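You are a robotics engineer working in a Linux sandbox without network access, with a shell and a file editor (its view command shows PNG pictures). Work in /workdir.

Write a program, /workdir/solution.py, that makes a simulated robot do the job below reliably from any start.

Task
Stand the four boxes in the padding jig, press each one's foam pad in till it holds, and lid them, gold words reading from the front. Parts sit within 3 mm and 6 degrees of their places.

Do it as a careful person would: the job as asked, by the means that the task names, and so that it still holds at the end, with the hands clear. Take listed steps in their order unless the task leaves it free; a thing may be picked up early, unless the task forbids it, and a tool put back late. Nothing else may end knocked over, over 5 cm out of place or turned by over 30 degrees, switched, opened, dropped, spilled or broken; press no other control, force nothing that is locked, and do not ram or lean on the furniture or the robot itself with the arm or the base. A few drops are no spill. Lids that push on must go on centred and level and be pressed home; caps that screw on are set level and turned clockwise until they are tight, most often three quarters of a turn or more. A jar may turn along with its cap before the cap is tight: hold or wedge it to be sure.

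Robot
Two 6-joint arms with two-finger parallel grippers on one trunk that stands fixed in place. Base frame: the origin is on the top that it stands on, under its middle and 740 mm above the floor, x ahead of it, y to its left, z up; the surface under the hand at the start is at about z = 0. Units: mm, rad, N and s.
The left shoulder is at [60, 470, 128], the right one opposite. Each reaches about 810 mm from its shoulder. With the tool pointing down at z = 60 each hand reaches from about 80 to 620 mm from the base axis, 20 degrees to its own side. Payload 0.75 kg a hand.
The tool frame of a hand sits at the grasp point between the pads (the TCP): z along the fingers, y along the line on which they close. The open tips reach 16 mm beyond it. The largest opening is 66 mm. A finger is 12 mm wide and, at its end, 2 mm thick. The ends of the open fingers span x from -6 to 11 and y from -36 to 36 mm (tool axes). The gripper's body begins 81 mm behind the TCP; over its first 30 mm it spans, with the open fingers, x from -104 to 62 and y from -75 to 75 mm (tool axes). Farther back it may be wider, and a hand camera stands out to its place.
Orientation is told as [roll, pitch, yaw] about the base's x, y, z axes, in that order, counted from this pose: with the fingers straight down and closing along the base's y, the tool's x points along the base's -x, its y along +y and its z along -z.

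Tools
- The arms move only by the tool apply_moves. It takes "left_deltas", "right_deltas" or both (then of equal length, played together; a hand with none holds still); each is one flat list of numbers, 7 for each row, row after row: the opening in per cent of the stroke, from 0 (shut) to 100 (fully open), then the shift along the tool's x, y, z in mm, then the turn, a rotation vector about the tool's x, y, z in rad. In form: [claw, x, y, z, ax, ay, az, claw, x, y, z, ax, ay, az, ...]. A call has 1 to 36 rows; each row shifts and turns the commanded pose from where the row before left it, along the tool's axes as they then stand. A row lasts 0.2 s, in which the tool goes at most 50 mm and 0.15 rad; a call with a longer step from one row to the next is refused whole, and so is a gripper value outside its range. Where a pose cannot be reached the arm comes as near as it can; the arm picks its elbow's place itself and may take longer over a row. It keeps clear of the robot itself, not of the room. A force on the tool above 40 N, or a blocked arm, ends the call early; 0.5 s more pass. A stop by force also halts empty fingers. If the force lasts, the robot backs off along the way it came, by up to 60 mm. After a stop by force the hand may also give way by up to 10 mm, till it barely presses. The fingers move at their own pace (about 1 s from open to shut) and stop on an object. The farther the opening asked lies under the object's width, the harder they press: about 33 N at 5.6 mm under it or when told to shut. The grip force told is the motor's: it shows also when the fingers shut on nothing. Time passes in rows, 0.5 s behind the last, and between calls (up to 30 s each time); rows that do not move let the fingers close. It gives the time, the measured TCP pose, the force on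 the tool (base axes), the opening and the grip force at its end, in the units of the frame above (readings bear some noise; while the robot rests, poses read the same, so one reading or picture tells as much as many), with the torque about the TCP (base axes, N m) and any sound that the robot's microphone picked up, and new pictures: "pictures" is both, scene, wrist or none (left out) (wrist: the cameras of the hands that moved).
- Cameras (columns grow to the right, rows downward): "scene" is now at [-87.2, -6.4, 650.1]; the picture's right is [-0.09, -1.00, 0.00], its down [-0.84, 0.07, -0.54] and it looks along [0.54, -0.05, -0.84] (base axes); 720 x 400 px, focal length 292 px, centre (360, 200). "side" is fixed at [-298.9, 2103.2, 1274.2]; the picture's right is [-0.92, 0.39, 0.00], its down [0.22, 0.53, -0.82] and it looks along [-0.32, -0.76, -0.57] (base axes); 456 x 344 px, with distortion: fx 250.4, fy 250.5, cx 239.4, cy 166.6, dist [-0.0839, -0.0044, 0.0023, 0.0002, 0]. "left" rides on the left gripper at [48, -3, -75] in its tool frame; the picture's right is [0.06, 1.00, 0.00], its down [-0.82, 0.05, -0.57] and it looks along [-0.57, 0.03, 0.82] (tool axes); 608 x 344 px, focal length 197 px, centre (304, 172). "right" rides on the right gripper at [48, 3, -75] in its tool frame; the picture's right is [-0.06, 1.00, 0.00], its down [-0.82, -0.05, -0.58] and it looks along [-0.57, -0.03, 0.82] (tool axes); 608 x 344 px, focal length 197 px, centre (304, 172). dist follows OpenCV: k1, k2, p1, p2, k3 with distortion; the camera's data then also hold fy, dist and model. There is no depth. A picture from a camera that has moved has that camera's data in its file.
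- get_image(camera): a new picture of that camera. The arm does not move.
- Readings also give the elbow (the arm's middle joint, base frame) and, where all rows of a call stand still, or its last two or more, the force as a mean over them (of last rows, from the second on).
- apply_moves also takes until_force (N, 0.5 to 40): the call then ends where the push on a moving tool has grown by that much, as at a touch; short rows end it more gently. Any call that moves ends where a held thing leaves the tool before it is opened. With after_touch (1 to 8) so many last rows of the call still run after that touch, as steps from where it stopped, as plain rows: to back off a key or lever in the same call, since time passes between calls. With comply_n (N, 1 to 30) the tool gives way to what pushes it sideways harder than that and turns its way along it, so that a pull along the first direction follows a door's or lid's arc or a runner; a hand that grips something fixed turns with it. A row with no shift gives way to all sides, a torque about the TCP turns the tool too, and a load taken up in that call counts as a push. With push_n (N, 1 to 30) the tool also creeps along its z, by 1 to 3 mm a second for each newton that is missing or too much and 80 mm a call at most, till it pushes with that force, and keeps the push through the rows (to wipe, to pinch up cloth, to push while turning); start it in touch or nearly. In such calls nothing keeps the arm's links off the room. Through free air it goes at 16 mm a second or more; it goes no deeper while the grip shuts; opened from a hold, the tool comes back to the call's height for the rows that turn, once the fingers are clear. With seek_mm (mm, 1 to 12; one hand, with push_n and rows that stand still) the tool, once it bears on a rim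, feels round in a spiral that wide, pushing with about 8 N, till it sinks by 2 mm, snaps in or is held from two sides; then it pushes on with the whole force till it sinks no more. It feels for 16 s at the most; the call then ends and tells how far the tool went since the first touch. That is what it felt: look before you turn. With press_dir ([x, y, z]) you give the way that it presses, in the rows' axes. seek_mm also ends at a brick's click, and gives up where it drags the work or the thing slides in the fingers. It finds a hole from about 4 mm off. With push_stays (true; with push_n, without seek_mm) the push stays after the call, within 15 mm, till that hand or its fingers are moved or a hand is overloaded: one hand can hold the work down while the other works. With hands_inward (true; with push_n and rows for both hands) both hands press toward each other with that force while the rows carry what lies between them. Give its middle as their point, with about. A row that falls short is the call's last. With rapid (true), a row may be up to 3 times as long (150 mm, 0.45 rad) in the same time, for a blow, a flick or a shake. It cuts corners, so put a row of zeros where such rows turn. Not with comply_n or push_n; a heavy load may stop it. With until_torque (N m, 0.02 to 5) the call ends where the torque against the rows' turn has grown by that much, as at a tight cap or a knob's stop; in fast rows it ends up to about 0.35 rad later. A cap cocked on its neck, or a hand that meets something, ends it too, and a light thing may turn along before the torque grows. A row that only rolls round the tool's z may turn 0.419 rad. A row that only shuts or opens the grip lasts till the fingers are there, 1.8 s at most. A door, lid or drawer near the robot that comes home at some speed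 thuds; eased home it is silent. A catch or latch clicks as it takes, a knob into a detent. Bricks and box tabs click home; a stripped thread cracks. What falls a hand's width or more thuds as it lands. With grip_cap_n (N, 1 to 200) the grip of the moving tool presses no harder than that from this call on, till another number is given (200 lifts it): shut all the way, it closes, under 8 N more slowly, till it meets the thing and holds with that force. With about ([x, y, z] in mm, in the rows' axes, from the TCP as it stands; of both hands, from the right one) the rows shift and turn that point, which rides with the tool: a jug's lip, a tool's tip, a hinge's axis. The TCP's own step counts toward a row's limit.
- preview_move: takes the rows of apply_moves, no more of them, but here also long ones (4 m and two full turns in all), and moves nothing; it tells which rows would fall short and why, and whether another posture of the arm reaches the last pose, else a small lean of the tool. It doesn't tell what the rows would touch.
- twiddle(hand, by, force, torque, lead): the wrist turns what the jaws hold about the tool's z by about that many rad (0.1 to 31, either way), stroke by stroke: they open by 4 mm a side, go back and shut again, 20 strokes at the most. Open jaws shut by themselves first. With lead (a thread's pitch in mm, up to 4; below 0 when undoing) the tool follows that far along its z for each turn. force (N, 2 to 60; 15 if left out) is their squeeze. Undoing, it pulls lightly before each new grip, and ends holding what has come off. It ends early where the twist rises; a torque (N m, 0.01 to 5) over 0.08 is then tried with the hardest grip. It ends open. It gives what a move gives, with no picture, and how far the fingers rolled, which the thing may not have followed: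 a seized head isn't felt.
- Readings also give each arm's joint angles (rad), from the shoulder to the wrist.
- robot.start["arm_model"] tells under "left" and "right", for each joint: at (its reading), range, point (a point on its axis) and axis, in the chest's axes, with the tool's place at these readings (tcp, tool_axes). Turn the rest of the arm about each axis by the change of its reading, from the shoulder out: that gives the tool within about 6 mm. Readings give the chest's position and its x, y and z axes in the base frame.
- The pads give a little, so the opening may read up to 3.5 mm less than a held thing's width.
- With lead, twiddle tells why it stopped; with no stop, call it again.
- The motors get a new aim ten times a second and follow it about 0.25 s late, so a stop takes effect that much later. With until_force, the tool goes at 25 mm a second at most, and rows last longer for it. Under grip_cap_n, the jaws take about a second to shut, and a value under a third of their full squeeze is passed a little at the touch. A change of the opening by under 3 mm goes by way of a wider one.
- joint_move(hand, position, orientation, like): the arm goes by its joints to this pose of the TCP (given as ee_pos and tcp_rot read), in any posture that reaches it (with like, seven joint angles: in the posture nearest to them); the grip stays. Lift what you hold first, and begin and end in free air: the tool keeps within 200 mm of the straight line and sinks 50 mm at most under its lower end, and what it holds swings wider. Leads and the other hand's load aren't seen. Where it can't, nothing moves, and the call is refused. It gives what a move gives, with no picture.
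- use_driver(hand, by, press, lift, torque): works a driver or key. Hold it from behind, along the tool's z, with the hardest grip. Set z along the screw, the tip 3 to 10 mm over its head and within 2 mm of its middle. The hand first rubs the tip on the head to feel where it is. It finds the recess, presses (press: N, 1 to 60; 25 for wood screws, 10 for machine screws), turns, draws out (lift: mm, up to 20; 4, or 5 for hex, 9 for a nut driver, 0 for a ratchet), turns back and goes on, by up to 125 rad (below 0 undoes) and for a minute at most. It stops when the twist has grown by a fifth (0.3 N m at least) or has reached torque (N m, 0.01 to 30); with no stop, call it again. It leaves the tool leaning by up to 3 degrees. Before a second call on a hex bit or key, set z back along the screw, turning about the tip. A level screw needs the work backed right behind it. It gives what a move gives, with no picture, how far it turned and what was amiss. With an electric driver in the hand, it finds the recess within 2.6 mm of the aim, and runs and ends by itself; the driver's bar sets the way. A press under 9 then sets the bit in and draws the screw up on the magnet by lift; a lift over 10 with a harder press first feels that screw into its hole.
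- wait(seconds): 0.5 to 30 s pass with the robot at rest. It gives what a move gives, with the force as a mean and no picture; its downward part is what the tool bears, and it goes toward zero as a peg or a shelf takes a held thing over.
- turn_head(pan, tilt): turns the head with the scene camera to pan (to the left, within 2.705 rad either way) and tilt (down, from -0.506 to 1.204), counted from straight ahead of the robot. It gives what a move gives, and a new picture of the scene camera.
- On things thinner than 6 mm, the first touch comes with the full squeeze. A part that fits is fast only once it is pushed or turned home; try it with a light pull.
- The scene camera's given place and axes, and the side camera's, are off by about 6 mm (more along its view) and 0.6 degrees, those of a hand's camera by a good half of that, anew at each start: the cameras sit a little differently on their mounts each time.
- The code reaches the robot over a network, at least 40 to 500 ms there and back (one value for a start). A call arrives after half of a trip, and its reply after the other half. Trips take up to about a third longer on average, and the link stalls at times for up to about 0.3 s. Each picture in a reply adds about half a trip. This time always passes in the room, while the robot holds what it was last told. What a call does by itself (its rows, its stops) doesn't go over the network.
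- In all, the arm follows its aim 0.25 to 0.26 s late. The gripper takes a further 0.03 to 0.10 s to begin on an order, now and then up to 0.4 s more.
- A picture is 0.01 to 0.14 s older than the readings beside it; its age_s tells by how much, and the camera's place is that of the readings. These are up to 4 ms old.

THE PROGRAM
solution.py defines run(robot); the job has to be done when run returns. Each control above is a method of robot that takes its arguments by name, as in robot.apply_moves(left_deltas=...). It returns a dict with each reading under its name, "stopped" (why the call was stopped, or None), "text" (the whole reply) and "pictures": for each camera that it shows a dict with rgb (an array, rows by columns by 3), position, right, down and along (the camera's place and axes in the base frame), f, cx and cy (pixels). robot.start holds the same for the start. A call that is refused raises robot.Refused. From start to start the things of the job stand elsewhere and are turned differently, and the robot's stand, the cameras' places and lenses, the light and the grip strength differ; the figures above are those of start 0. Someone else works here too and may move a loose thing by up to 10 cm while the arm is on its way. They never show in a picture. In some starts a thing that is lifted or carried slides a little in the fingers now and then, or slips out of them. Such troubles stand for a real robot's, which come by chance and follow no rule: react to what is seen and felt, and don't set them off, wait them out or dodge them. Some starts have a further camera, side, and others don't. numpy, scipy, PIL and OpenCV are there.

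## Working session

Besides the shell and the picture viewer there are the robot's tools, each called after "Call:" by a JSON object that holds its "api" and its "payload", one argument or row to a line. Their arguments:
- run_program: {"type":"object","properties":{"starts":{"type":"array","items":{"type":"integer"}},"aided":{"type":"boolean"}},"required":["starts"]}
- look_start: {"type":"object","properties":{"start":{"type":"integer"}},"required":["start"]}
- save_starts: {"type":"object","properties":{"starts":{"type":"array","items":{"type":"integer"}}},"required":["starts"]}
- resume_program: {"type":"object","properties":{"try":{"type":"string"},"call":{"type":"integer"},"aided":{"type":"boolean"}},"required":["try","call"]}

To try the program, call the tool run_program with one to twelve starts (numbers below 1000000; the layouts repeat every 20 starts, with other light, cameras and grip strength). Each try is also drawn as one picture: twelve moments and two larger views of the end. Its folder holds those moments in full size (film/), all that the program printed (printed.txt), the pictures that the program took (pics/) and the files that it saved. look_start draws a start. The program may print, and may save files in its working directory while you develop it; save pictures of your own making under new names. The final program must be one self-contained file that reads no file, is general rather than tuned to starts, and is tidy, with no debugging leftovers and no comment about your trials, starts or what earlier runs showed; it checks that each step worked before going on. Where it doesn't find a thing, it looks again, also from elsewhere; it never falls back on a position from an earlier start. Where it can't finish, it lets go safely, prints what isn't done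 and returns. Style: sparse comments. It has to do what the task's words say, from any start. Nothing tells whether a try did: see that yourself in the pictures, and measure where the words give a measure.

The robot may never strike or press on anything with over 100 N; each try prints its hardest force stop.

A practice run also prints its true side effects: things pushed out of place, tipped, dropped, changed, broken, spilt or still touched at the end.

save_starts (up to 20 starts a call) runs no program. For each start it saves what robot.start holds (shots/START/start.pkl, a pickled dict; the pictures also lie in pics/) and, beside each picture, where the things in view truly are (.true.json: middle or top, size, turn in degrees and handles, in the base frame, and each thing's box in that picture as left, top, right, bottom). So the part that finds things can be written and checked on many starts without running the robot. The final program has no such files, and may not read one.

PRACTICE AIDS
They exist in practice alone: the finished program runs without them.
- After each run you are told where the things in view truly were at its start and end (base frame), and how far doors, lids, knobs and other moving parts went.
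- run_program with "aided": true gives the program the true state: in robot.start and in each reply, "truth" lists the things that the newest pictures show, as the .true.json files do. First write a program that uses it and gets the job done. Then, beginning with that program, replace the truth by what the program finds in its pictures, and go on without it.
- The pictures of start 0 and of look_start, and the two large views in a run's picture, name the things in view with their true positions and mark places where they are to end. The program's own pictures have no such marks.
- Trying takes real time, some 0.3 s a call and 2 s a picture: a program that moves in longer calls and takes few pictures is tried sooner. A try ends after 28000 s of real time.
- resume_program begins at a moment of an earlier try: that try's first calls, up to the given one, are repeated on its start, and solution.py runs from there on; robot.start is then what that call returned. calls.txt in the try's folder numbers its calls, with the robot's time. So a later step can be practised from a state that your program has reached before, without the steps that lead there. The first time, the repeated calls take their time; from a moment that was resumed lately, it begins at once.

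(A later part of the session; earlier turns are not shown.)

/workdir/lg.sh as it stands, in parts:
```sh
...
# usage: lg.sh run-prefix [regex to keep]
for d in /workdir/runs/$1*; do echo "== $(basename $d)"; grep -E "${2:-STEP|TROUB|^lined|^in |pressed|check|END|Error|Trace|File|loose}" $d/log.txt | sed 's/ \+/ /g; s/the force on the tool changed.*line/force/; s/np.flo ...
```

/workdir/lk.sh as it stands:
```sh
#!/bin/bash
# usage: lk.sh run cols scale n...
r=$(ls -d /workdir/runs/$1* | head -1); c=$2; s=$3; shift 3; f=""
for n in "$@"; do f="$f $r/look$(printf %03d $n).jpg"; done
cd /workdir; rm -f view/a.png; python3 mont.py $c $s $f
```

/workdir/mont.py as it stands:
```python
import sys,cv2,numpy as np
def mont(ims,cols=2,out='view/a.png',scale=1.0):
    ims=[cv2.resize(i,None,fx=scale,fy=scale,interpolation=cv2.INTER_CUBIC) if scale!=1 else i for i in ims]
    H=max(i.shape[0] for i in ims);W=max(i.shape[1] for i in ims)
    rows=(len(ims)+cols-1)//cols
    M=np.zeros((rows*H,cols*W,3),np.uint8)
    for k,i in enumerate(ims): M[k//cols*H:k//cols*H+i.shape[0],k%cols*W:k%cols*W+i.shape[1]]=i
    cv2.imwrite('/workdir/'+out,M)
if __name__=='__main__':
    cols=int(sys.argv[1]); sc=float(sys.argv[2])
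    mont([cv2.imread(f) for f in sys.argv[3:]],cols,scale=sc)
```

View /workdir/view/a.png

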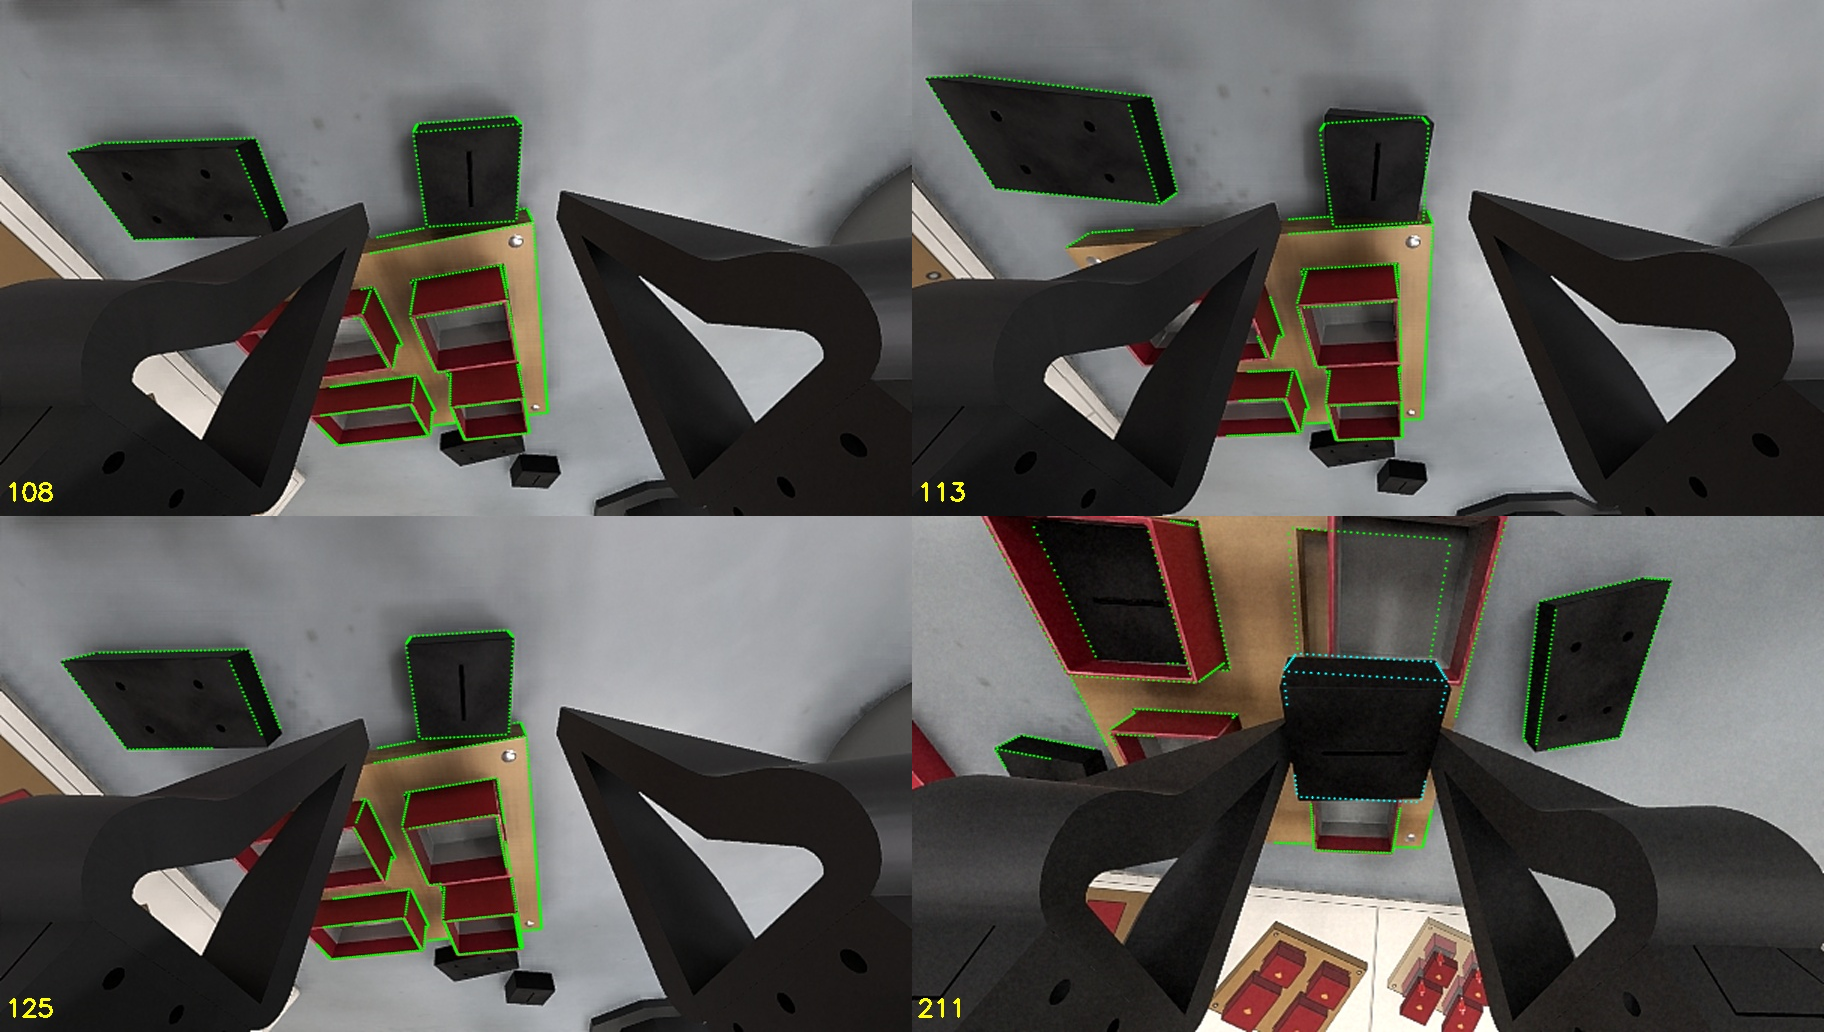

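```bash
cd /workdir; sed -n '/saved s5/,/has left its pocket/p' runs/029_start30/log.txt | sed 's/ \+/ /g; s/the force on the tool changed.*line/force/' | cut -c1-250; ./lk.sh 029_start30 3 0.66 163 166 169 172 183 190 193 198 200 203 207 209; ls runs/029_start30/look{15,16,17,18,19,20}*.jpg | xargs -n1 basename | tr '\n' ' '
```

```text
saved s5 at call 155
STEP (('ring', -45, -52.3), 'pad') call 155
 look#157 l at [247.64 -79.19 75.78] d [0.69 0.5 0.16] [-0.11 -0.05 -0.11] | jig:0.55/98 epad:0.90/123 rlid:1.00/47 rlid:1.00/41 rpad:0.63/76
marks ring pad 0.71
 look#161 l at [245.37 -78.63 44.28] d [-0.3 -0.19 -0.77] [0.12 0.05 0.06] | jig:0.55/86 epad:0.82/95 rlid:1.00/45 rlid:1.00/39 rpad:0.72/73 rbox:0.92/25
 #162 left {'until_force': 12} pos [255.7, -79.7, 26.4] F [0.0, -1.3, 1.9] w 58.7 0.1 
 #163 left {'grip_cap_n': 8} pos [255.1, -79.2, 22.1] F [0.6, -1.7, 3.9] w 44.6 8.0 
 lift l 24 moved [-0.39 0.85 16.62] dq [ 0. -7. -47. -5. 73. 6.] lag [-1. 42. 10. -1. 2. 0.] [-0. 9. -1. -5. 5. 1.]
 look#164 l at [244.71 -77.17 41.64] d [ 0.03 0.18 -0.86] [ 0.08 0. -0.05] | jig:0.47/86 epad:0.76/95 rlid:1.00/34 rlid:1.00/40 rpad*:0.59/72 rbox:1.00/28 | grip [ 4.24 0.03 16.29] [-0.01 14.73 -0.04]
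 look#165 l at [262.05 59.76 90.96] d [-0.36 -1.14 0.83] [-0. 0.12 0.03] | jig:1.00/47 rlid:0.89/26 rpad*:0.97/73 rbox:1.00/19 rbox:0.95/38 ebox:0.76/31 ebox:0.85/107 | grip [ 4.11 0.02 16.32] [-0.01 15.15 -0.06]
 look#169 l at [261.44 90.49 72.72] d [-0.43 0.38 -0.36] [ 0.12 -0.01 -0.06] | jig:0.67/103 rpad*:0.64/58 rbox:0.87/59 rbox:0.83/44 ebox:0.60/9 ebox:0.91/110 | grip [ 4.24 0.01 16.29] [-0. 14.84 -0.05]
 look#172 l at [261.28 90.56 72.32] d [-0.65 0.18 -0.89] [-0.11 0.05 0.14] | jig:0.63/109 rpad*:0.58/58 rbox:0.89/60 rbox:0.76/44 ebox:0.70/10 ebox:0.89/108 rpad:1.00/16 | grip [ 4.25 0.01 16.31] [-0. 14.64 -0.05]
 #174 left {} pos [275.1, 91.6, 70.0] F [1.6, -0.2, 1.2] w 29.0 0.8 STOP stopped in row 9 (left hand): the held thing left the tool; the commanded pose is now the measured one 
Trouble: the ring pad slipped out of the fingers.
 #175 left {'grip_cap_n': 200} pos [273.2, 90.2, 70.2] F [0.4, -0.1, 0.0] w 40.9 0.1 
 lift l 52 moved [-0.13 -1.18 51.82] dq [ 0. -63. -98. -14. 157. 32.] lag [ 7. 15. 10. -0. -5. 9.] [-1. 4. -2. -5. 5. 2.]
 look#183 l at [234.73 95.1 148.75] d [-0.67 -1.48 1.02] [0.42 0.41 0.03] | jig:1.00/174 epad:1.00/24 epad:1.00/77 rbox:0.58/79 rbox:0.82/68 ebox:0.80/30 ebox:0.87/62 rpad:1.00/27
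 look#184 l at [254.79 134.56 151.06] d [1.19 2.1 0.93] [-0.03 -0.13 -0.03] | jig:0.76/124 epad:1.00/30 epad:1.00/28 rbox:0.74/34 rbox:0.59/76 ebox:0.91/55 ebox:0.89/59 rpad:0.97/10
 look#185 l at [293.85 131.38 146.59] d [-0.3 1.29 -2.05] [ 0.01 -0.46 0.23] | jig:0.75/137 epad:1.00/15 epad:0.52/10 rbox:0.87/50 rbox:0.62/73 ebox:0.89/52 ebox:0.85/115 rpad:0.95/9
 stray#185 took 1.7 TRUTH [([268.0, 86.0, 44.0], -90.0, 16)]
stray ring pad [261.13 91.19 44.12] [-0.29 -0. 0.96] 1926.62884359153 0.9102445738779721
 loose earring lid[ 357. -199. 8.] earring lid[ 432. -327. 8.] earring pad[383. -99. 8.] earring pad[285. 203. 8.] ring lid[ 179. -197. 10.] ring lid[ 217. -283. 10.] ring pad[261. 91. 44.]~
saved k185 at call 185
STEP (('ring', -45, -52.3), 'pad') call 185
 look#186 l at [255.73 89.35 117. ] d [ 0.55 -1.16 -0.14] [ 0.2 0.33 -0.14] | jig:1.00/127 epad:0.88/93 rlid:1.00/39 rpad:0.91/85 rbox:0.73/82 rbox:0.92/12 ebox:0.86/45 ebox:0.93/36 rpad:0.95/30
 look#188 l at [254.8 91.07 84.31] d [-0.29 0.14 -0.58] [-0. 0.08 0.09] | jig:1.00/94 epad:0.68/92 rpad:0.92/96 rbox:0.89/75 rbox:0.91/10 ebox:0.91/43 ebox:0.94/33 rpad:0.53/21
 #189 left {'until_force': 12} pos [263.8, 91.6, 62.9] F [0.4, -0.3, 0.6] w 58.7 0.1 
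 #190 left {'grip_cap_n': 8} pos [262.9, 92.3, 60.3] F [-0.7, -0.1, 1.0] w 44.6 8.4 
 lift l 24 moved [ 0.24 -0.78 21.19] dq [ 0. -19. -47. -2. 73. 2.] lag [ 0. 29. 17. -1. -5. 4.] [-2. 4. 3. -3. -3. -4.]
 look#191 l at [253.37 91.97 83.38] d [-0.03 0.1 -0.77] [ 0.14 0.02 -0.07] | jig:1.00/58 epad:0.67/90 rpad*:0.88/76 rbox:0.92/83 ebox:0.88/41 ebox:0.96/30 rpad:0.71/24 | grip [ 7.64 0.02 18.8 ] [-0.01 14.69 -0. ]
 look#192 l at [291.15 320.81 48.21] d [0.19 4.75 0.77] [-0.1 -0.07 0.14] | jig:0.69/60 epad:0.97/69 rpad*:0.91/74 rbox:0.13/44 ebox:0.19/44 | grip [ 7.22 0.05 18.69] [-0.04 14.18 0.06]
 #193 left {'until_force': 7} pos [298.1, 313.7, 26.1] F [0.6, 0.3, 4.5] w 44.6 8.8 STOP stopped in row 5 (left hand): force, as far along as the tool got 
 #194 left {'grip_cap_n': 5} pos [296.1, 314.2, 26.1] F [0.0, 0.0, -0.1] w 66.0 0.0 
 lift l 30 moved [ 0.08 -0.99 31.63] dq [ 0. -81. -45. -36. 120. 46.] lag [ 3. 9. 11. -3. 8. -1.] [ 1. 4. -6. -8. 6. 7.]
 look#197 l at [289.19 322.93 75.45] d [ 1.07 -1.22 0.55] [ 0.02 -0.11 -0.03] | jig:1.00/51 epad:0.78/80 rpad:0.79/87
marks ring pad 0.76
 look#198 l at [290.28 322.5 74.73] d [-0.91 0.18 -0.35] [-0.1 0.03 0.06] | jig:0.66/119 epad:0.90/73 rpad:0.87/86 rbox:0.01/51 ebox:0.65/63
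 look#201 l at [290.58 321.23 41.93] d [-0.28 0.16 -0.31] [ 0.02 0.02 -0.01] | jig:0.96/69 epad:0.91/83 rpad:0.92/95 rbox:0.07/37 ebox:0.74/49
 #202 left {'until_force': 12} pos [298.4, 315.5, 25.8] F [0.5, -0.3, 0.3] w 58.7 0.1 
 #203 left {'grip_cap_n': 8} pos [297.4, 315.3, 25.0] F [-0.3, -1.5, 3.0] w 44.6 8.6 
 lift l 24 moved [ 0.18 0.29 23.49] dq [ -4. -55. -34. 3. 90. 1.] lag [-1. 20. 15. 0. -6. 1.] [-1. 2. -0. -7. 3. 2.]
 look#204 l at [290.31 321.39 50.32] d [ 0.17 0.51 -0.01] [-0.02 -0.18 -0.04] | jig:0.76/78 epad:0.90/80 rpad*:1.00/72 rbox:0.06/56 ebox:0.67/56 | grip [ 2.91 0.02 17.65] [-0. -0.5 0.01]
 look#205 l at [292.87 87.13 85.67] d [-0.82 -4.08 -0.6 ] [ 0.16 -0.04 -0. ] | jig:1.00/77 epad:1.00/21 epad:0.96/105 rpad*:1.00/72 rbox:0.86/105 rbox:0.36/61 ebox:1.00/8 ebox:0.86/43 rpad:1.00/31 | grip [ 2.86 0.02 17.57] [-0. 0.3 0.02]
 look#208 l at [263.85 90.19 76.22] d [-0.15 -0.43 0.05] [-0.11 0.23 0.08] | jig:1.00/175 epad:1.00/66 rpad*:0.64/65 rbox:0.78/77 rbox:0.00/34 ebox:0.88/78 rpad:1.00/23 | grip [ 2.89 0.01 17.7 ] [-0. -0.03 -0.02]
lined ring pad [-0.49 -0.49 2.02 -0.01 -0. 0. ]
 #209 left {'until_force': 7} pos [276.4, 85.3, 65.5] F [1.3, -3.0, 9.8] w 44.6 9.0 
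 look#209 l at [266.28 85.72 68.17] d [-0.58 -0.01 -0.05] [0.03 0.13 0.18] | jig:1.00/174 epad:1.00/69 rpad*:0.53/65 rbox:0.83/77 rbox:0.14/46 ebox:0.93/84 rpad:1.00/20 | grip [ 3.04 0. 18.05] [ 0.01 1.23 -0.03]
in ring pad [ 2. -5.48 30.1 -0.03 0.01 0.01] depth 1.017532469831579
 lift l 12 moved [-2.58 6.61 0.65] dq [-2. 1. -5. -1. 38. -4.] lag [-6. 22. 16. 3. -2. -4.] [-4. 2. 0. -1. 5. -4.]
 look#211 l at [293.49 91.14 87.33] d [0.32 0.23 0.17] [ 0.12 -0.09 -0.13] | jig:0.61/78 epad:1.00/28 epad:0.97/110 rpad*:0.58/74 rbox:0.85/84 rbox:0.00/59 ebox:0.74/19 ebox:0.99/40 rpad:1.00/25 | grip [ 2.87 0.04 17.73] [ 0. 1.51 -0.03]
Trouble: the ring box has left its pocket.
saved s5 at call 261
STEP (('ring', -45, -52.3), 'pad') call 261
 look#262 l at [296.36 325.79 76.33] d [1.44 4.83 0.78] [-0. -0.14 -0.31] | jig:0.76/128 epad:0.93/72 rpad:0.84/85 ebox:0.67/62 rbox:0.75/51
marks ring pad 0.72
 look#263 l at [295.49 324.69 76.12] d [-0.67 -0.61 -0.39] [-0.26 0.13 0.2 ] | jig:1.00/44 epad:1.00/107 rpad:1.00/86
 look#265 l at [296.31 323.97 42.57] d [-0.21 -0.22 -0.46] [ 0.02 0.16 -0.1 ] | jig:1.00/15 epad:0.98/58 rpad:1.00/95
 #266 left {'until_force': 12} pos [303.9, 317.6, 26.4] F [0.1, -0.1, 2.1] w 59.1 0.0 
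 #267 left {'grip_cap_n': 8} pos [302.0, 317.6, 23.7] F [-0.5, 0.3, 2.7] w 44.6 8.9 
 lift l 24 moved [ 0.74 -0.05 24.51] dq [ -2. -56. -35. 0. 91. -1.] lag [-3. 28. 11. 0. -6. -7.] [-4. 7. 1. -3. -2. -4.]
 look#268 l at [295.56 323.15 50.16] d [-0.1 0.17 0.13] [ 0.05 -0. 0. ] | jig:0.96/26 epad:1.00/84 rpad*:1.00/71 | grip [ 0.86 0.06 16.53] [-0. -0.96 0. ]
 look#269 l at [290.3 86.36 85.91] d [-0.95 -4.17 -0.48] [ 0.16 -0.33 0.18] | jig:1.00/74 epad:1.00/18 epad:0.97/102 rpad*:1.00/71 rbox:0.82/114 ebox:0.91/41 rpad:1.00/40 rbox:0.97/58 | grip [ 0.82 0.06 16.43] [-0. -0.32 -0.01]
 look#272 l at [262.17 88.89 72.54] d [-0.47 -0.06 -0.73] [0.05 0.3 0.07] | jig:1.00/174 epad:1.00/64 rpad*:0.82/71 rbox:0.89/73 ebox:0.88/79 rpad:1.00/21 rbox:0.37/12 | grip [ 0.88 0.07 16.5 ] [-0. -0.62 0. ]
lined ring pad [-0.2 -0.49 -0.45 0. -0.01 0. ]
 #273 left {'until_force': 7} pos [272.5, 89.1, 60.0] F [0.6, 0.2, 0.8] w 44.6 8.3 
 look#273 l at [262.61 89.11 62.95] d [ 0.01 -0.13 0.52] [-0.06 0.03 -0.04] | jig:1.00/174 epad:1.00/65 rpad*:0.97/48 rbox:0.87/70 ebox:0.94/88 rpad:1.00/19 rbox:0.77/36 | grip [ 1.08 0.06 16.34] [-0. -0.35 0. ]
in ring pad [ 0.5 -0.25 26.62 0. -0. 0. ] depth 5.325889369029717
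 #274 left {'grip_cap_n': 200} pos [272.0, 88.8, 59.4] F [0.7, 0.3, 0.4] w 56.4 0.1 
 lift l 26 moved [-0.78 0.23 21.67] dq [ 0. -19. -45. 0. 76. 1.] lag [-2. 29. 16. 1. -3. -2.] [-4. 4. 5. 0. -1. -6.]
 #277 left {'grip_cap_n': 10} pos [273.8, 88.8, 76.0] F [-0.3, 0.6, 0.6] w 0.0 0.0 
 #279 left {'until_force': 11} pos [275.3, 88.5, 44.4] F [-0.5, 0.4, 3.4] w 0.0 0.9 STOP stopped in row 8 (left hand): force, as far along as the tool got {'heard': 'snap'}
 lift l 35 moved [ 0.67 -0.7 34.71] dq [ 0. -40. -61. 0. 105. -2.] lag [-0. 19. 6. -0. -1. -0.] [-4. 6. 2. 0. 1. -6.]
pressed ring pad 2.3781440276075756 snap
 #281 left {'grip_cap_n': 200} pos [276.6, 87.0, 81.2] F [1.0, -0.7, -1.4] w 66.0 0.0 
 look#281 l at [266.86 87.23 83.74] d [ 0.22 0.09 -0.47] [0.16 0.02 0.07] | jig:1.00/188 epad:1.00/63 rbox:0.80/75 ebox:0.77/29 ebox:0.92/88 rpad:1.00/21 rbox:0.87/104 rpad:1.00/20
check ring pad 1.0 20.119227466146356 [-0.57 0.09 0. 0. 0. 0. ]
The ring pad is in its place.
TRUTH [([268.0, -5.0, 20.0], 91.0, 0), ([268.0, 85.0, 20.0], -90.0, 0)] mine [261.11 89.44 20. ]
saved s6 at call 281
STEP (('earring', 45, 39.5), 'pad') call 281
 look#284 r at [ 385.45 -101.54 68. ] d [ 3.7 -1.02 -0.7 ] [ 0.26 0.09 -0.19] | jig:0.96/142 elid:0.97/86 epad:0.83/111 rlid:1.00/21 rbox:0.90/47 ebox:0.47/9 rpad:0.85/13
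marks earring pad 0.88
 look#285 r at [383.72 -97.97 74.32] d [-1.62 1.47 -0.08] [-0.5 -0.22 0.3 ] | jig:0.82/89 elid:1.00/100 epad:1.00/110 elid:1.00/16 ebox:0.91/79
 look#287 r at [384.5 -98.23 40.78] d [-0.16 -0.27 -0.42] [ 0.06 -0.03 -0.12] | jig:0.72/53 elid:1.00/91 epad:1.00/120 ebox:0.89/54
 #288 right {'until_force': 12} pos [388.6, -102.3, 27.7] F [-0.1, 0.7, 0.7] w 59.1 0.1 
 #289 right {'grip_cap_n': 8} pos [388.0, -103.1, 25.7] F [-0.1, -0.2, 3.2] w 44.6 8.2 
 lift r 24 moved [-0.3 -0.25 18.58] dq [ 0. -12. -43. 0. 77. 5.] lag [ 2. 35. 14. -7. 2. 4.] [ 1. 3. 9. -9. -2. -2.]
 look#290 r at [384.14 -98.35 43.61] d [ 0.11 0.2 -0.76] [0.13 0.02 0.09] | jig:0.71/62 elid:1.00/97 epad*:1.00/97 ebox:0.87/59 | grip [ 0.87 -0.06 17.63] [ 0.01 -0.16 -0.12]
 look#292 r at [321.04 -1.55 79.09] d [-1.43 -1.17 0.64] [ 0.24 0.27 -0.01] | jig:1.00/103 elid:1.00/53 epad*:0.84/81 epad:1.00/68 rbox:0.96/29 ebox:0.96/23 ebox:0.75/101 rpad:0.06/12 | grip [ 0.77 -0.06 17.68] [ 0. -0.11 -0.12]
 look#295 r at [352.23 0.72 66.34] d [-0.4 0.25 -0.53] [-0.05 0.01 -0.05] | jig:0.61/140 elid:1.00/62 epad*:0.72/80 epad:1.00/28 rbox:0.85/72 ebox:0.75/33 ebox:0.77/84 rpad:0.86/16 | grip [ 0.61 -0.06 17.66] [ 0.01 -0.15 -0.12]
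 look#298 r at [354.16 0.65 68.13] d [-0.07 -0.18 -0.44] [ 0. -0.06 0.06] | jig:0.67/195 elid:1.00/66 epad*:0.88/80 epad:1.00/27 rbox:0.86/72 ebox:0.83/82 rpad:0.77/15 | grip [ 0.93 -0.06 17.69] [ 0.01 -0.14 -0.12]
lined earring pad [ 0.8 -0.68 0.95 0. -0. 0. ]
 #299 right {'until_force': 7} pos [356.8, -3.6, 54.8] F [0.8, 0.8, 1.3] w 44.6 8.2 
 look#299 r at [353.43 0.61 54.79] d [ 0.14 -0.05 0.26] [ 0. -0.05 -0.01] | jig:0.58/140 elid:1.00/34 epad*:1.00/57 epad:1.00/20 rbox:0.87/85 ebox:0.71/33 ebox:0.63/78 rpad:0.00/16 | grip [ 0.78 -0.15 17.3 ] [ 0. -0.05 -0.13]
in earring pad [-0.84 -1.02 18.49 -0. -0. 0. ] depth 7.457076359879363
 #300 right {'grip_cap_n': 200} pos [356.7, -3.6, 54.5] F [-1.4, -3.4, 0.9] w 56.4 0.0 
 lift r 26 moved [-0.76 1.25 22.64] dq [ 2. -1. -71. 0. 83. 5.] lag [ 3. 25. 24. -8. -5. -3.] [-1. 2. 14. -8. -3. -6.]
 #303 right {'grip_cap_n': 10} pos [354.1, -4.3, 71.2] F [-1.0, -1.2, -1.2] w 0.0 0.1 
 #305 right {'until_force': 11} pos [353.9, -3.6, 45.7] F [-1.9, -2.3, 0.0] w 0.0 0.0 STOP stopped in row 7 (right hand): force, as far along as the tool got {'heard': 'snap'}
 lift r 31 moved [ 0.9 2.03 34.73] dq [ 1. -1. -112. 0. 124. 7.] lag [ 0. 28. -25. 2. 25. 2.] [-0. 3. 12. -7. -1. -6.]
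pressed earring pad 2.672317525831687 snap
 #307 right {'grip_cap_n': 200} pos [354.0, -1.2, 80.8] F [0.4, 2.1, 0.0] w 66.0 0.1 
 look#307 r at [350.74 3.15 80.71] d [-0.06 0.19 -0.08] [-0.08 0.11 -0.07] | jig:0.76/183 elid:1.00/73 epad:1.00/28 rbox:0.77/77 ebox:0.72/126 ebox:0.87/83 rpad:0.68/15 rbox:0.87/28 epad:0.95/53
check earring pad 0.9534384388261481 53.061228641097244 [-0.29 -0.09 0. 0. 0. 0. ]
The earring pad is in its place.
TRUTH [([290.0, 197.0, 8.0], -74.0, 0), ([361.0, -4.0, 19.0], 90.0, 0)] mine [354.55 1.41 19. ]
saved s7 at call 307
STEP (('earring', -45, 39.5), 'pad') call 307
 look#311 l at [285.11 206.9 72.85] d [-0.1 1.71 0.4 ] [-0.51 0.52 -0. ] | jig:0.58/38 epad:1.00/112 ebox:0.77/52 rbox:0.93/51 rpad:1.00/24
marks earring pad 0.78
 look#313 l at [284.8 203.57 41.14] d [-0.36 -0.06 -0.5 ] [-0.04 -0.06 -0.11] | jig:0.56/34 epad:0.99/120 ebox:0.47/17 rbox:0.83/36
 #314 left {'until_force': 12} pos [294.3, 201.4, 24.8] F [0.4, -1.8, 0.7] w 59.1 0.0 
 #315 left {'grip_cap_n': 8} pos [291.8, 202.5, 22.8] F [0.0, -0.5, 2.2] w 44.6 8.2 
 lift l 24 moved [ 0.02 -0.57 22.92] dq [ 0. -44. -30. 2. 73. -2.] lag [ 3. 22. 18. 2. -4. -1.] [-0. 4. -0. 0. 5. -5.]
 look#316 l at [282.95 204.15 47.77] d [ 0.12 0.18 -0.05] [ 0.06 -0.08 -0.07] | jig:0.58/36 epad*:1.00/98 ebox:0.59/27 rbox:0.80/41 | grip [-0.41 -0. 16.49] [ 0.02 0.24 -0.07]
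 look#318 l at [326.04 89.68 79.91] d [ 1.03 -0.91 -0.44] [ 0.45 -0.4 0.25] | jig:1.00/104 epad*:0.80/83 ebox:0.85/99 ebox:1.00/25 rbox:0.94/29 rpad:0.54/16 epad:0.43/37 | grip [-0.41 0. 16.51] [ 0.01 0.31 -0.08]
 look#320 l at [355.1 90.51 64.23] d [-0.07 0.09 -0.77] [ 0.18 -0.05 0.04] | jig:0.52/162 epad*:0.91/80 ebox:0.95/81 ebox:0.69/8 rbox:0.90/73 rpad:0.27/16 epad:0.74/27 | grip [-0.35 0. 16.49] [ 0.01 0.4 -0.08]
lined earring pad [ 0.06 0.03 -1.75 0. -0. -0. ]
 #321 left {'until_force': 7} pos [363.4, 89.3, 53.7] F [1.0, -0.5, 0.8] w 44.6 8.4 
 look#321 l at [354.87 90.48 55.92] d [-0.06 -0.1 0.28] [0.08 0.06 0.03] | jig:0.52/160 epad*:0.96/56 ebox:0.95/79 ebox:0.67/10 rbox:0.89/82 rpad:0.59/22 epad:0.52/25 | grip [-0.32 -0.01 16.46] [ 0.01 0.4 -0.06]
in earring pad [-0.07 0.06 20.46 0. -0. -0. ] depth 5.283815990393592
< truncated lines 122-145 >
... -0.08 12.04] [ 0.01 -0.79 -0.05]
lined ring lid [ 0.3 0.04 -1.08 -0. 0. -0. ]
 #348 right {'until_force': 7} pos [268.0, -3.4, 48.2] F [0.3, 0.6, 1.1] w 54.5 12.5 
 look#348 r at [264.7 0.56 48.26] d [ 0.01 -0.09 0.14] [-0.05 -0.07 0.02] | jig:1.00/169 rlid*:0.97/48 ebox:0.83/95 ebox:0.72/16 rbox:0.89/61 rpad:0.87/15 epad:0.99/32 | grip [ 2.59 -0.07 12. ] [ 0.01 -0.74 -0.03]
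in ring lid [-0.22 0.07 1.31 -0. 0. -0. ] depth 16.536458766282465
 #349 right {'grip_cap_n': 200} pos [267.5, -3.6, 46.6] F [-0.6, -0.2, 0.5] w 66.0 0.0 
 lift r 26 moved [-0.18 0.22 18.73] dq [ 0. -11. -45. 1. 68. 5.] lag [-2. 37. 15. 3. -6. -1.] [-1. 3. 5. -3. 1. -3.]
 #352 right {'grip_cap_n': 10} pos [267.8, -3.2, 82.9] F [-0.8, -0.1, 1.2] w 0.0 25.9 
 #354 right {'until_force': 11} pos [270.3, -1.8, 62.2] F [0.3, 1.0, 4.4] w 0.0 26.2 STOP stopped in row 6 (right hand): force, as far along as the tool got 
 lift r 26 moved [-1.01 -1.49 23.69] dq [ 2. -9. -66. 0. 97. 6.] lag [ 0. 26. 2. 2. 16. -1.] [-1. 8. 0. -3. 3. -1.]
pressed ring lid 1.3397588997097216 
 #356 right {'grip_cap_n': 200} pos [269.0, -2.7, 91.7] F [0.9, 2.2, -1.4] w 65.7 0.1 
 look#356 r at [266.2 1.6 91.45] d [ 0.04 0.39 -0.46] [ 0.01 0.01 -0.03] | jig:1.00/186 rlid:1.00/28 ebox:0.82/85 ebox:0.88/25 rbox:0.91/75 rpad:0.92/26 epad:0.82/29 rlid:0.99/109
check ring lid 0.9897061221437399 108.94094881715614 [-0.08 0.28 0. 0. 0. 0. ]
The ring lid is in its place.
TRUTH [([185.0, -203.0, 10.0], -62.0, 0), ([268.0, -5.0, 35.0], -90.0, 0)] mine [262.05 0.68 35. ]
saved s9 at call 356
STEP (('ring', -45, -52.3), 'lid') call 356
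 look#358 r at [ 182.04 -202.48 81.39] d [ 2.41 -3.73 1.35] [0.13 0.26 0.2 ] | jig:0.97/43 elid:1.00/27 rlid:1.00/107
marks ring lid 0.79
 look#359 r at [ 175.99 -197.46 83.79] d [-2.48 1.69 0.73] [0.28 0.2 0.08] | jig:0.74/42 elid:1.00/34 rlid:1.00/108 ebox:0.64/45 epad:0.86/11
 look#361 r at [ 178.8 -198.87 46.29] d [-0.39 -0.11 -0.73] [-0.08 -0.1 0.1 ] | jig:0.58/59 elid:1.00/38 rlid:1.00/118 rlid:0.17/11
 #362 right {'until_force': 12} pos [179.9, -202.1, 22.8] F [0.7, 0.9, 0.6] w 65.7 0.0 
 #363 right {'grip_cap_n': 14} pos [179.8, -202.5, 22.2] F [0.7, -0.2, 7.0] w 54.5 12.0 
 lift r 24 moved [ 0.11 -1.03 23.71] dq [ 0. -69. -27. 33. 94. -40.] lag [ 2. 16. 16. -0. -5. 5.] [ 0. 4. 0. -7. 2. 3.]
 look#364 r at [ 176.96 -199.36 47.43] d [-0.41 -0.14 -0.59] [-0.11 0.05 0.07] | jig:0.57/49 elid:1.00/30 rlid*:1.00/94 | grip [ 2.11 -0.08 13.96] [ 0.01 14.31 0.03]
 look#365 r at [258.68 90.29 81.6 ] d [-0.82 1.48 -0.77] [ 0.27 -0.69 -0.64] | jig:1.00/146 rlid*:1.00/55 ebox:0.77/15 ebox:0.78/29 rbox:0.93/15 epad:0.95/13 rlid:1.00/39 | grip [ 2.16 -0.15 13.85] [ 0. 14.4 -0.03]
 look#368 r at [260.29 90.24 70.33] d [ 0.02 0.22 -0.12] [-0.06 0.06 0.06] | jig:1.00/169 rlid*:1.00/51 ebox:0.74/15 ebox:0.69/36 rbox:0.90/12 epad:1.00/13 rlid:1.00/36 | grip [ 2.12 -0.1 13.89] [-0. 14.31 0. ]
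lined ring lid [-0.11 -0.11 -1.16 -0. 0. -0. ]
 #369 right {'until_force': 7} pos [264.7, 86.3, 47.6] F [0.3, 2.0, 0.7] w 54.5 11.5 
 look#369 r at [260.67 91.04 49.6 ] d [0.18 0.08 0.17] [-0.11 0.01 -0.11] | jig:1.00/162 rlid*:0.96/47 ebox:0.70/15 ebox:0.74/71 epad:1.00/14 rlid:1.00/30 | grip [ 2.06 -0.07 13.97] [-0. 14.22 0.02]
in ring lid [ 0.32 0.69 0.55 -0. 0. -0. ] depth 17.391935756442578
 #370 right {'grip_cap_n': 200} pos [263.6, 86.4, 45.6] F [0.5, 1.4, 0.9] w 66.0 0.1 
 lift r 26 moved [ 0.46 1.02 33.37] dq [ 0. -5. -100. 0. 94. -14.] lag [-1. 13. 18. 3. -4. 2.] [-1. 4. 11. -0. -1. -2.]
 #373 right {'grip_cap_n': 10} pos [263.6, 85.6, 77.9] F [-1.1, -4.9, -0.3] w 0.0 26.0 
 #375 right {'until_force': 11} pos [264.6, 85.2, 65.2] F [-1.4, -5.5, -0.6] w 0.0 26.2 STOP stopped in row 6 (right hand): force, as far along as the tool got 
 lift r 26 moved [-1.01 0.58 30.14] dq [ 0. 21. -142. 5. 122. -21.] lag [ 0. 10. -23. 4. 20. -2.] [ 0. 2. 13. 0. -1. 0.]
pressed ring lid 5.659798331088311 
 #379 right {'grip_cap_n': 10} pos [279.6, 85.2, 82.0] F [-2.3, -5.2, -0.2] w 0.0 25.9 
 #381 right {'until_force': 16} pos [279.2, 85.7, 64.8] F [-3.4, -5.5, -0.4] w 0.0 26.1 STOP stopped in row 6 (right hand): force, as far along as the tool got 
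 lift r 26 moved [-0.6 1.53 27.93] dq [ 0. 54. -200. 5. 152. -28.] lag [ 0. 41. -76. 4. 46. -9.] [ 0. 5. 14. -0. -3. 0.]
pressed ring lid 5.227943239362872 
 #385 right {'grip_cap_n': 10} pos [251.9, 86.6, 84.9] F [-0.4, -3.0, 0.0] w 0.0 25.9 
 #387 right {'until_force': 16} pos [252.0, 84.8, 63.4] F [-0.9, -4.7, -1.0] w 0.0 26.3 STOP stopped in row 7 (right hand): force, as far along as the tool got 
 lift r 26 moved [-0.07 0.58 35.18] dq [ 0. 4. -124. 1. 116. -16.] lag [ -0. 14. -18. 2. 20. 3.] [ 0. 8. 6. -1. 1. -1.]
pressed ring lid 3.91814180499901 
 #391 right {'grip_cap_n': 10} pos [267.8, 85.5, 87.4] F [0.2, -2.0, 0.7] w 0.0 26.0 
 #393 right {'until_force': 22} pos [266.5, 86.6, 61.2] F [-2.1, -3.8, 17.6] w 0.0 25.8 
 lift r 26 moved [-0.83 -0.56 21.78] dq [ 0. 4. -81. 3. 79. -4.] lag [-0. 1. 26. -1. -8. 8.] [-1. 10. 4. -1. 2. -4.]
pressed ring lid 1.6801389847943256 
 #395 right {'grip_cap_n': 200} pos [265.0, 87.0, 87.8] F [-0.8, -6.1, -1.3] w 66.0 0.1 
 look#395 r at [260.85 91.13 89.63] d [-0.05 -0.37 -0.07] [ 0.08 -0.01 0.04] | jig:1.00/163 ebox:0.88/25 ebox:0.80/74 epad:1.00/13 rlid:1.00/37 rlid:1.00/67
check ring lid 1.0000000000000002 67.16673781109867 [1.31 1.36 0. 0. 0. 0.01]
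The ring lid is in its place.
TRUTH [([269.0, 87.0, 35.0], -90.0, 0), ([268.0, -5.0, 35.0], -90.0, 0)] mine [263.09 91.59 35. ]
saved s10 at call 395
STEP (('earring', 45, 39.5), 'lid') call 395
 look#396 r at [ 442.75 -332.02 79.03] d [ 5.34 -1.01 1.15] [ 0.06 -0.16 0.28] | elid:1.00/126
marks earring lid 0.80
 look#397 r at [ 435.78 -329.39 73.97] d [ 1.97 -0.07 -0.26] [-0.53 0.67 0.02] | jig:0.76/20 elid:1.00/46 elid:1.00/128
 look#399 r at [ 434.48 -329.68 40.04] d [-0.32 -0.26 -0.1 ] [-0.14 0.08 -0.07] | jig:0.83/17 elid:1.00/49 elid:0.99/140
 #400 right {'until_force': 12} pos [436.1, -331.8, 23.3] F [0.1, -0.2, 1.2] w 66.0 0.1 
 #401 right {'grip_cap_n': 14} pos [435.5, -331.3, 22.4] F [-0.7, 0.0, 3.0] w 54.8 13.1 
 lift r 24 moved [-0.25 -0.46 19.77] dq [ 0. -31. -31. -1. 70. 4.] lag [ 0. 28. 14. -1. -6. -2.] [-1. 2. 4. -2. 1. -7.]
 look#402 r at [ 433.82 -329.59 42.97] d [ 0.19 -0.37 -0.22] [-0.07 -0.05 -0.05] | jig:0.80/10 elid:1.00/40 elid*:0.99/119 | grip [ 2.41 -0.1 15.26] [-0.02 -0.63 -0.16]
 look#403 r at [314.18 4.8 75.84] d [-7.05 3.32 -0.69] [0.66 0.22 0.08] | jig:0.99/95 elid:1.00/37 elid*:0.96/75 ebox:0.93/14 ebox:0.82/96 epad:0.97/32 rlid:1.00/28 | grip [ 2.34 -0.04 15.04] [-0. -0.06 -0.17]
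 look#407 r at [352.25 1.1 63.33] d [-0.2 -0.38 -0.39] [-0.1 -0.05 0.03] | jig:0.57/144 elid:1.00/59 elid*:0.95/95 ebox:0.90/80 epad:1.00/26 rlid:1.00/53 rlid:1.00/12 | grip [ 2.68 0.04 15.29] [ 0. -0.47 -0.16]
 look#412 r at [350.84 2.4 64.21] d [-0.24 -0.03 -0.26] [ 0.01 -0.02 -0.08] | jig:0.72/168 elid:1.00/58 elid*:0.95/95 ebox:0.91/81 epad:1.00/27 rlid:1.00/53 rlid:1.00/12 | grip [ 2.71 0.03 15.26] [ 0.01 -0.55 -0.16]
lined earring lid [-0.57 0.56 -0.52 -0. 0. -0. ]
 #413 right {'until_force': 7} pos [355.1, -2.1, 59.6] F [-2.5, -3.2, -0.4] w 54.8 12.6 STOP stopped in row 6 (right hand): force, as far along as the tool got 
 look#413 r at [351.64 2.08 59.11] d [-0.07 0.17 -0.1 ] [-0. 0.02 0.04] | jig:0.63/136 elid:1.00/48 elid*:0.95/95 ebox:0.86/79 epad:1.00/26 rlid:1.00/58 rlid:1.00/13 | grip [ 2.61 0.03 15.3 ] [ 0.01 -1.15 -0.21]
in earring lid [ 0.12 0.21 12.83 -0. 0.01 -0. ] depth 0.6764870034172787
 lift r 12 moved [ 0.07 0.77 15.29] dq [ 0. -2. -49. 2. 54. 2.] lag [ 0. 18. -5. 1. 10. -1.] [ 0. 3. 13. -3. -4. -2.]
 look#416 r at [322.14 3.03 80.77] d [-0.54 -0.16 0.36] [ 0. -0.03 0.11] | jig:0.97/107 elid:1.00/52 elid*:0.94/76 ebox:0.93/15 ebox:0.93/93 epad:0.67/9 epad:1.00/37 rlid:1.00/30 | grip [ 2.42 -0.04 15.09] [-0.01 -1.29 -0.16]
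 look#420 r at [351.76 2.12 65.52] d [ 0.39 0.05 -0.44] [-0.06 0.1 -0.11] | jig:0.70/180 elid:1.00/60 elid*:0.98/96 ebox:0.89/80 epad:1.00/26 rlid:1.00/53 rlid:1.00/12 | grip [ 2.44 -0.02 17.63] [ 0. -1.28 -0.13]
lined earring lid [ 0.32 0.34 -1.55 -0. 0. -0.01]
 #421 right {'until_force': 7} pos [355.3, -2.2, 48.6] F [0.3, 0.4, 3.6] w 54.8 13.1 
 look#421 r at [351.82 1.95 48.53] d [0.06 0. 0.14] [-0.05 -0.02 -0.04] | jig:0.67/124 elid:1.00/22 elid*:0.98/99 ebox:0.85/75 epad:1.00/24 rlid:1.00/69 rlid:1.00/14 | grip [ 2.44 -0.02 17.88] [ 0.01 -1.58 -0.12]
in earring lid [ 0.35 0.12 -0.29 -0. 0.01 -0.01] depth 13.926196374642839
 #422 right {'grip_cap_n': 200} pos [355.1, -1.9, 47.7] F [-0.5, -1.4, 1.3] w 66.0 0.0 
 lift r 26 moved [ 0.23 0.12 21.06] dq [ 0. 0. -68. 0. 82. 2.] lag [ 1. 36. 5. -3. 4. 1.] [ 0. 6. 4. -3. 2. -1.]
 #425 right {'grip_cap_n': 10} pos [352.8, -2.5, 77.2] F [-1.3, -2.5, 0.1] w 0.7 0.1 
 #427 right {'until_force': 11} pos [354.8, -2.0, 56.6] F [-2.4, -2.3, 0.5] w 0.7 0.4 STOP stopped in row 6 (right hand): force, as far along as the tool got 
 lift r 26 moved [ 0.42 1.45 25.31] dq [ 0. -4. -82. 0. 89. 0.] lag [ 0. 24. -3. 3. 4. -4.] [-1. 7. 3. -3. 2. -4.]
pressed earring lid 1.4505349546242456 
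 #429 right {'grip_cap_n': 200} pos [355.6, -0.3, 85.2] F [1.2, 0.7, -0.6] w 66.0 0.0 
 look#429 r at [352.17 3.78 85.05] d [-0.06 0.04 0.04] [-0.06 -0. -0.02] | jig:0.68/199 elid:1.00/75 ebox:0.87/83 epad:1.00/27 rlid:1.00/59 rlid:1.00/16 elid:1.00/115
check earring lid 1.0 115.17873615677982 [0.38 0.18 0. 0. 0. 0. ]
The earring lid is in its place.
TRUTH [([363.0, -206.0, 8.0], -98.0, 0), ([361.0, -4.0, 31.0], -90.0, 0)] mine [354.65 1.98 31. ]
saved s11 at call 429
STEP (('earring', -45, 39.5), 'lid') call 429
 look#432 r at [ 361.47 -202.91 75.16] d [ 0.16 -1.31 1.09] [-0.1 -0.28 0. ] | jig:1.00/69 elid:1.00/129 elid:1.00/9
marks earring lid 0.80
 look#434 r at [ 360.46 -202.82 40.93] d [ 0.2 -0.33 -0.83] [-0.04 0.03 -0.04] | jig:1.00/28 elid:1.00/139
 #435 right {'until_force': 12} pos [365.2, -204.8, 22.3] F [1.1, -0.4, 1.6] w 66.0 0.1 
 #436 right {'grip_cap_n': 14} pos [363.4, -205.4, 20.5] F [0.8, 0.4, 2.9] w 54.5 11.7 
 lift r 24 moved [ 0.72 0.55 20.26] dq [ 2. -30. -33. -3. 70. 8.] lag [ 0. 35. 11. -2. -4. 2.] [-3. 6. 3. -1. -2. -6.]
 look#437 r at [ 360.07 -202.15 41.44] d [ 0.01 -0.25 -0.15] [-0.09 -0.01 0.01] | jig:1.00/29 elid*:1.00/117 | grip [ 1.25 -0.05 13.14] [-0.01 -0.55 0.04]
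 look#438 r at [128.92 -9.45 37.24] d [-3.28 0.16 -0.45] [0.17 0.31 0.06] | jig:0.84/99 elid*:0.96/118 rlid:1.00/41 rlid:0.00/15 elid:1.00/12 | grip [ 1.22 -0.05 13.1 ] [-0. -0.49 0.04]
 #439 right {'until_force': 7} pos [132.2, -14.5, 21.0] F [0.2, -3.3, 0.0] w 54.5 11.7 STOP stopped in row 5 (right hand): force, as far along as the tool got 
 #440 right {'grip_cap_n': 5} pos [131.9, -14.4, 21.1] F [-0.1, -1.5, -0.6] w 66.0 0.0 
 lift r 30 moved [-0.15 0.79 29.35] dq [ 1. -37. -45. -4. 89. 8.] lag [ 1. 20. 5. 2. 2. 3.] [-4. 6. 1. -3. -0. -4.]
 look#444 l at [125. -9.32 71.83] d [-3.18 -0.8 1.66] [-0.23 0.34 -0.04] | jig:0.98/83 elid:1.00/128 ebox:0.88/50 epad:1.00/8 rlid:0.98/35 elid:1.00/34
 look#446 l at [129.3 -10.73 40.37] d [-0.19 0.14 -1.15] [ 0.01 -0.01 -0.06] | jig:0.80/108 elid:1.00/140 rlid:1.00/40 rlid:0.00/20 elid:1.00/13
 #447 left {'until_force': 12} pos [142.8, -10.2, 19.0] F [-0.3, 0.0, 0.5] w 66.0 0.1 
 #448 left {'grip_cap_n': 14} pos [142.9, -10.0, 17.5] F [0.0, 0.5, 3.8] w 54.5 12.6 
 lift l 24 moved [-1.24 1.62 18.03] dq [ 2. -21. -27. 1. 63. 0.] lag [ 1. 31. 20. -1. -5. 1.] [ 0. 2. 5. -2. -0. -3.]
 look#449 l at [128.21 -8.67 37.92] d [ 0.01 0.16 -0.76] [-0.06 0.02 0.06] | jig:0.84/101 elid*:0.99/119 rlid:1.00/41 rlid:0.41/16 elid:1.00/10 | grip [ 2.14 0.01 12.78] [ 0.01 -0.04 0.09]
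 look#450 l at [388.05 92.93 74.07] d [ 1.13 2.1 -1.02] [ 0.24 -0.15 0.3 ] | jig:1.00/28 elid*:0.99/95 ebox:1.00/15 elid:1.00/53 | grip [ 2.6 0.04 12.51] [ 0.02 -0.14 0.14]
 look#456 l at [357.71 89.64 61.76] d [-0.1 -0.36 -0.16] [ 0. 0.21 -0.19] | jig:0.97/39 elid*:0.98/118 elid:0.97/65 | grip [ 2.86 0.01 12.49] [ 0.01 -0.34 0.07]
lined earring lid [-0.39 -0.55 -0.21 0. 0. 0. ]
 #457 left {'until_force': 7} pos [367.4, 87.9, 42.3] F [1.1, 0.4, 1.7] w 54.5 12.6 
 look#457 l at [358.05 89.47 44. ] d [ 0.29 -0.12 0.14] [ 0.15 -0.12 -0.13] | jig:1.00/37 elid*:0.92/118 elid:1.00/42 | grip [ 2.68 -0.03 12.5 ] [ 0.01 -0.16 0.04]
in earring lid [ 0.12 -0.71 0.52 0. 0. -0. ] depth 13.216150657649298
 #458 left {'grip_cap_n': 200} pos [367.4, 88.0, 41.4] F [-0.2, -1.1, 0.5] w 66.0 0.1 
 lift l 26 moved [-1.24 0.47 18.93] dq [ 0. -16. -38. 0. 70. 0.] lag [-0. 34. 17. -1. -5. -1.] [-1. 5. 1. -3. 4. -1.]
 #461 left {'grip_cap_n': 10} pos [368.0, 89.5, 76.6] F [-0.5, 0.9, 1.1] w 0.0 26.0 
 #463 left {'until_force': 11} pos [367.1, 90.3, 54.5] F [-3.2, 1.9, -0.9] w 0.0 25.8 STOP stopped in row 6 (left hand): force, as far along as the tool got 
 lift l 26 moved [ 0.14 -1.11 25.14] dq [ 0. -10. -68. 1. 94. 0.] lag [ 1. 27. -6. 2. 13. 2.] [-1. 5. 2. -4. 4. -2.]
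pressed earring lid 1.2160903109395065 
 #465 left {'grip_cap_n': 200} pos [367.0, 88.7, 84.7] F [2.5, -1.3, -1.1] w 65.7 0.1 
 look#465 l at [357.85 90.31 86.75] d [ 0.29 -0.11 0.38] [-0.11 0.07 0.07] | jig:1.00/65 elid:0.97/67 elid:1.00/132
check earring lid 1.0000000000000007 132.1432946486043 [ 0.09 -0.42 0. 0. 0. -0. ]
The earring lid is in its place.
TRUTH [([361.0, 84.0, 31.0], -90.0, 0), ([361.0, -4.0, 31.0], -90.0, 0)] mine [355.28 89.83 31. ]
saved s12 at call 465
 look#467 l at [273.8 86.92 151.83] d [-0.58 -0.84 0.48] [-0.05 0.04 -0. ] | jig:1.00/111 rlid:0.96/47 rlid:1.00/67 elid:1.00/31 elid:0.99/61
 look#468 l at [275.21 1.27 145.95] d [ 0.06 0.25 -0.24] [ 0.08 -0. 0.02] | jig:1.00/85 rlid:1.00/67 rlid:0.99/53 elid:1.00/61 elid:1.00/29
 #469 left {'grip_cap_n': 200} pos [286.7, 0.7, 142.8] F [0.0, 2.2, 0.0] w 65.7 0.0 
 lift l 0 moved [-0.1 0. -0.19] dq [ 0. 0. -2. 0. 1. 0.] lag [-1. 13. -3. 1. 5. -5.] [-1. 11. -2. -0. 4. -4.]
All four boxes are padded and lidded.
END 12 call 471
look155.jpg look157.jpg look161.jpg look164.jpg look165.jpg look169.jpg look172.jpg look183.jpg look184.jpg look185.jpg look186.jpg look188.jpg look191.jpg look192.jpg look197.jpg look198.jpg look201.jpg look204.jpg look205.jpg look208.jpg look209.jpg [ WARN:0@0.009] global loadsave.cpp:275 findDecoder imread_('/workdir/runs/029_start30/look163.jpg'): can't open/read file: check file path/integrity
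[ WARN:0@0.009] global loadsave.cpp:275 findDecoder imread_('/workdir/runs/029_start30/look166.jpg'): can't open/read file: check file path/integrity
[ WARN:0@0.020] global loadsave.cpp:275 findDecoder imread_('/workdir/runs/029_start30/look190.jpg'): can't open/read file: check file path/integrity
[ WARN:0@0.020] global loadsave.cpp:275 findDecoder imread_('/workdir/runs/029_start30/look193.jpg'): can't open/read file: check file path/integrity
[ WARN:0@0.023] global loadsave.cpp:275 findDecoder imread_('/workdir/runs/029_start30/look200.jpg'): can't open/read file: check file path/integrity
[ WARN:0@0.023] global loadsave.cpp:275 findDecoder imread_('/workdir/runs/029_start30/look203.jpg'): can't open/read file: check file path/integrity
[ WARN:0@0.023] global loadsave.cpp:275 findDecoder imread_('/workdir/runs/029_start30/look207.jpg'): can't open/read file: check file path/integrity
Traceback (most recent call last):
  File "/workdir/mont.py", line 11, in <module>
    mont([cv2.imread(f) for f in sys.argv[3:]],cols,scale=sc)
    ~~~~^^^^^^^^^^^^^^^^^^^^^^^^^^^^^^^^^^^^^^^^^^^^^^^^^^^^^
  File "/workdir/mont.py", line 3, in mont
    ims=[cv2.resize(i,None,fx=scale,fy=scale,interpolation=cv2.INTER_CUBIC) if scale!=1 else i for i in ims]
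         ~~~~~~~~~~^^^^^^^^^^^^^^^^^^^^^^^^^^^^^^^^^^^^^^^^^^^^^^^^^^^^^^^^
cv2.error: OpenCV(4.12.0) /io/opencv/modules/imgproc/src/resize.cpp:4208: error: (-215:Assertion failed) !ssize.empty() in function 'resize'
```

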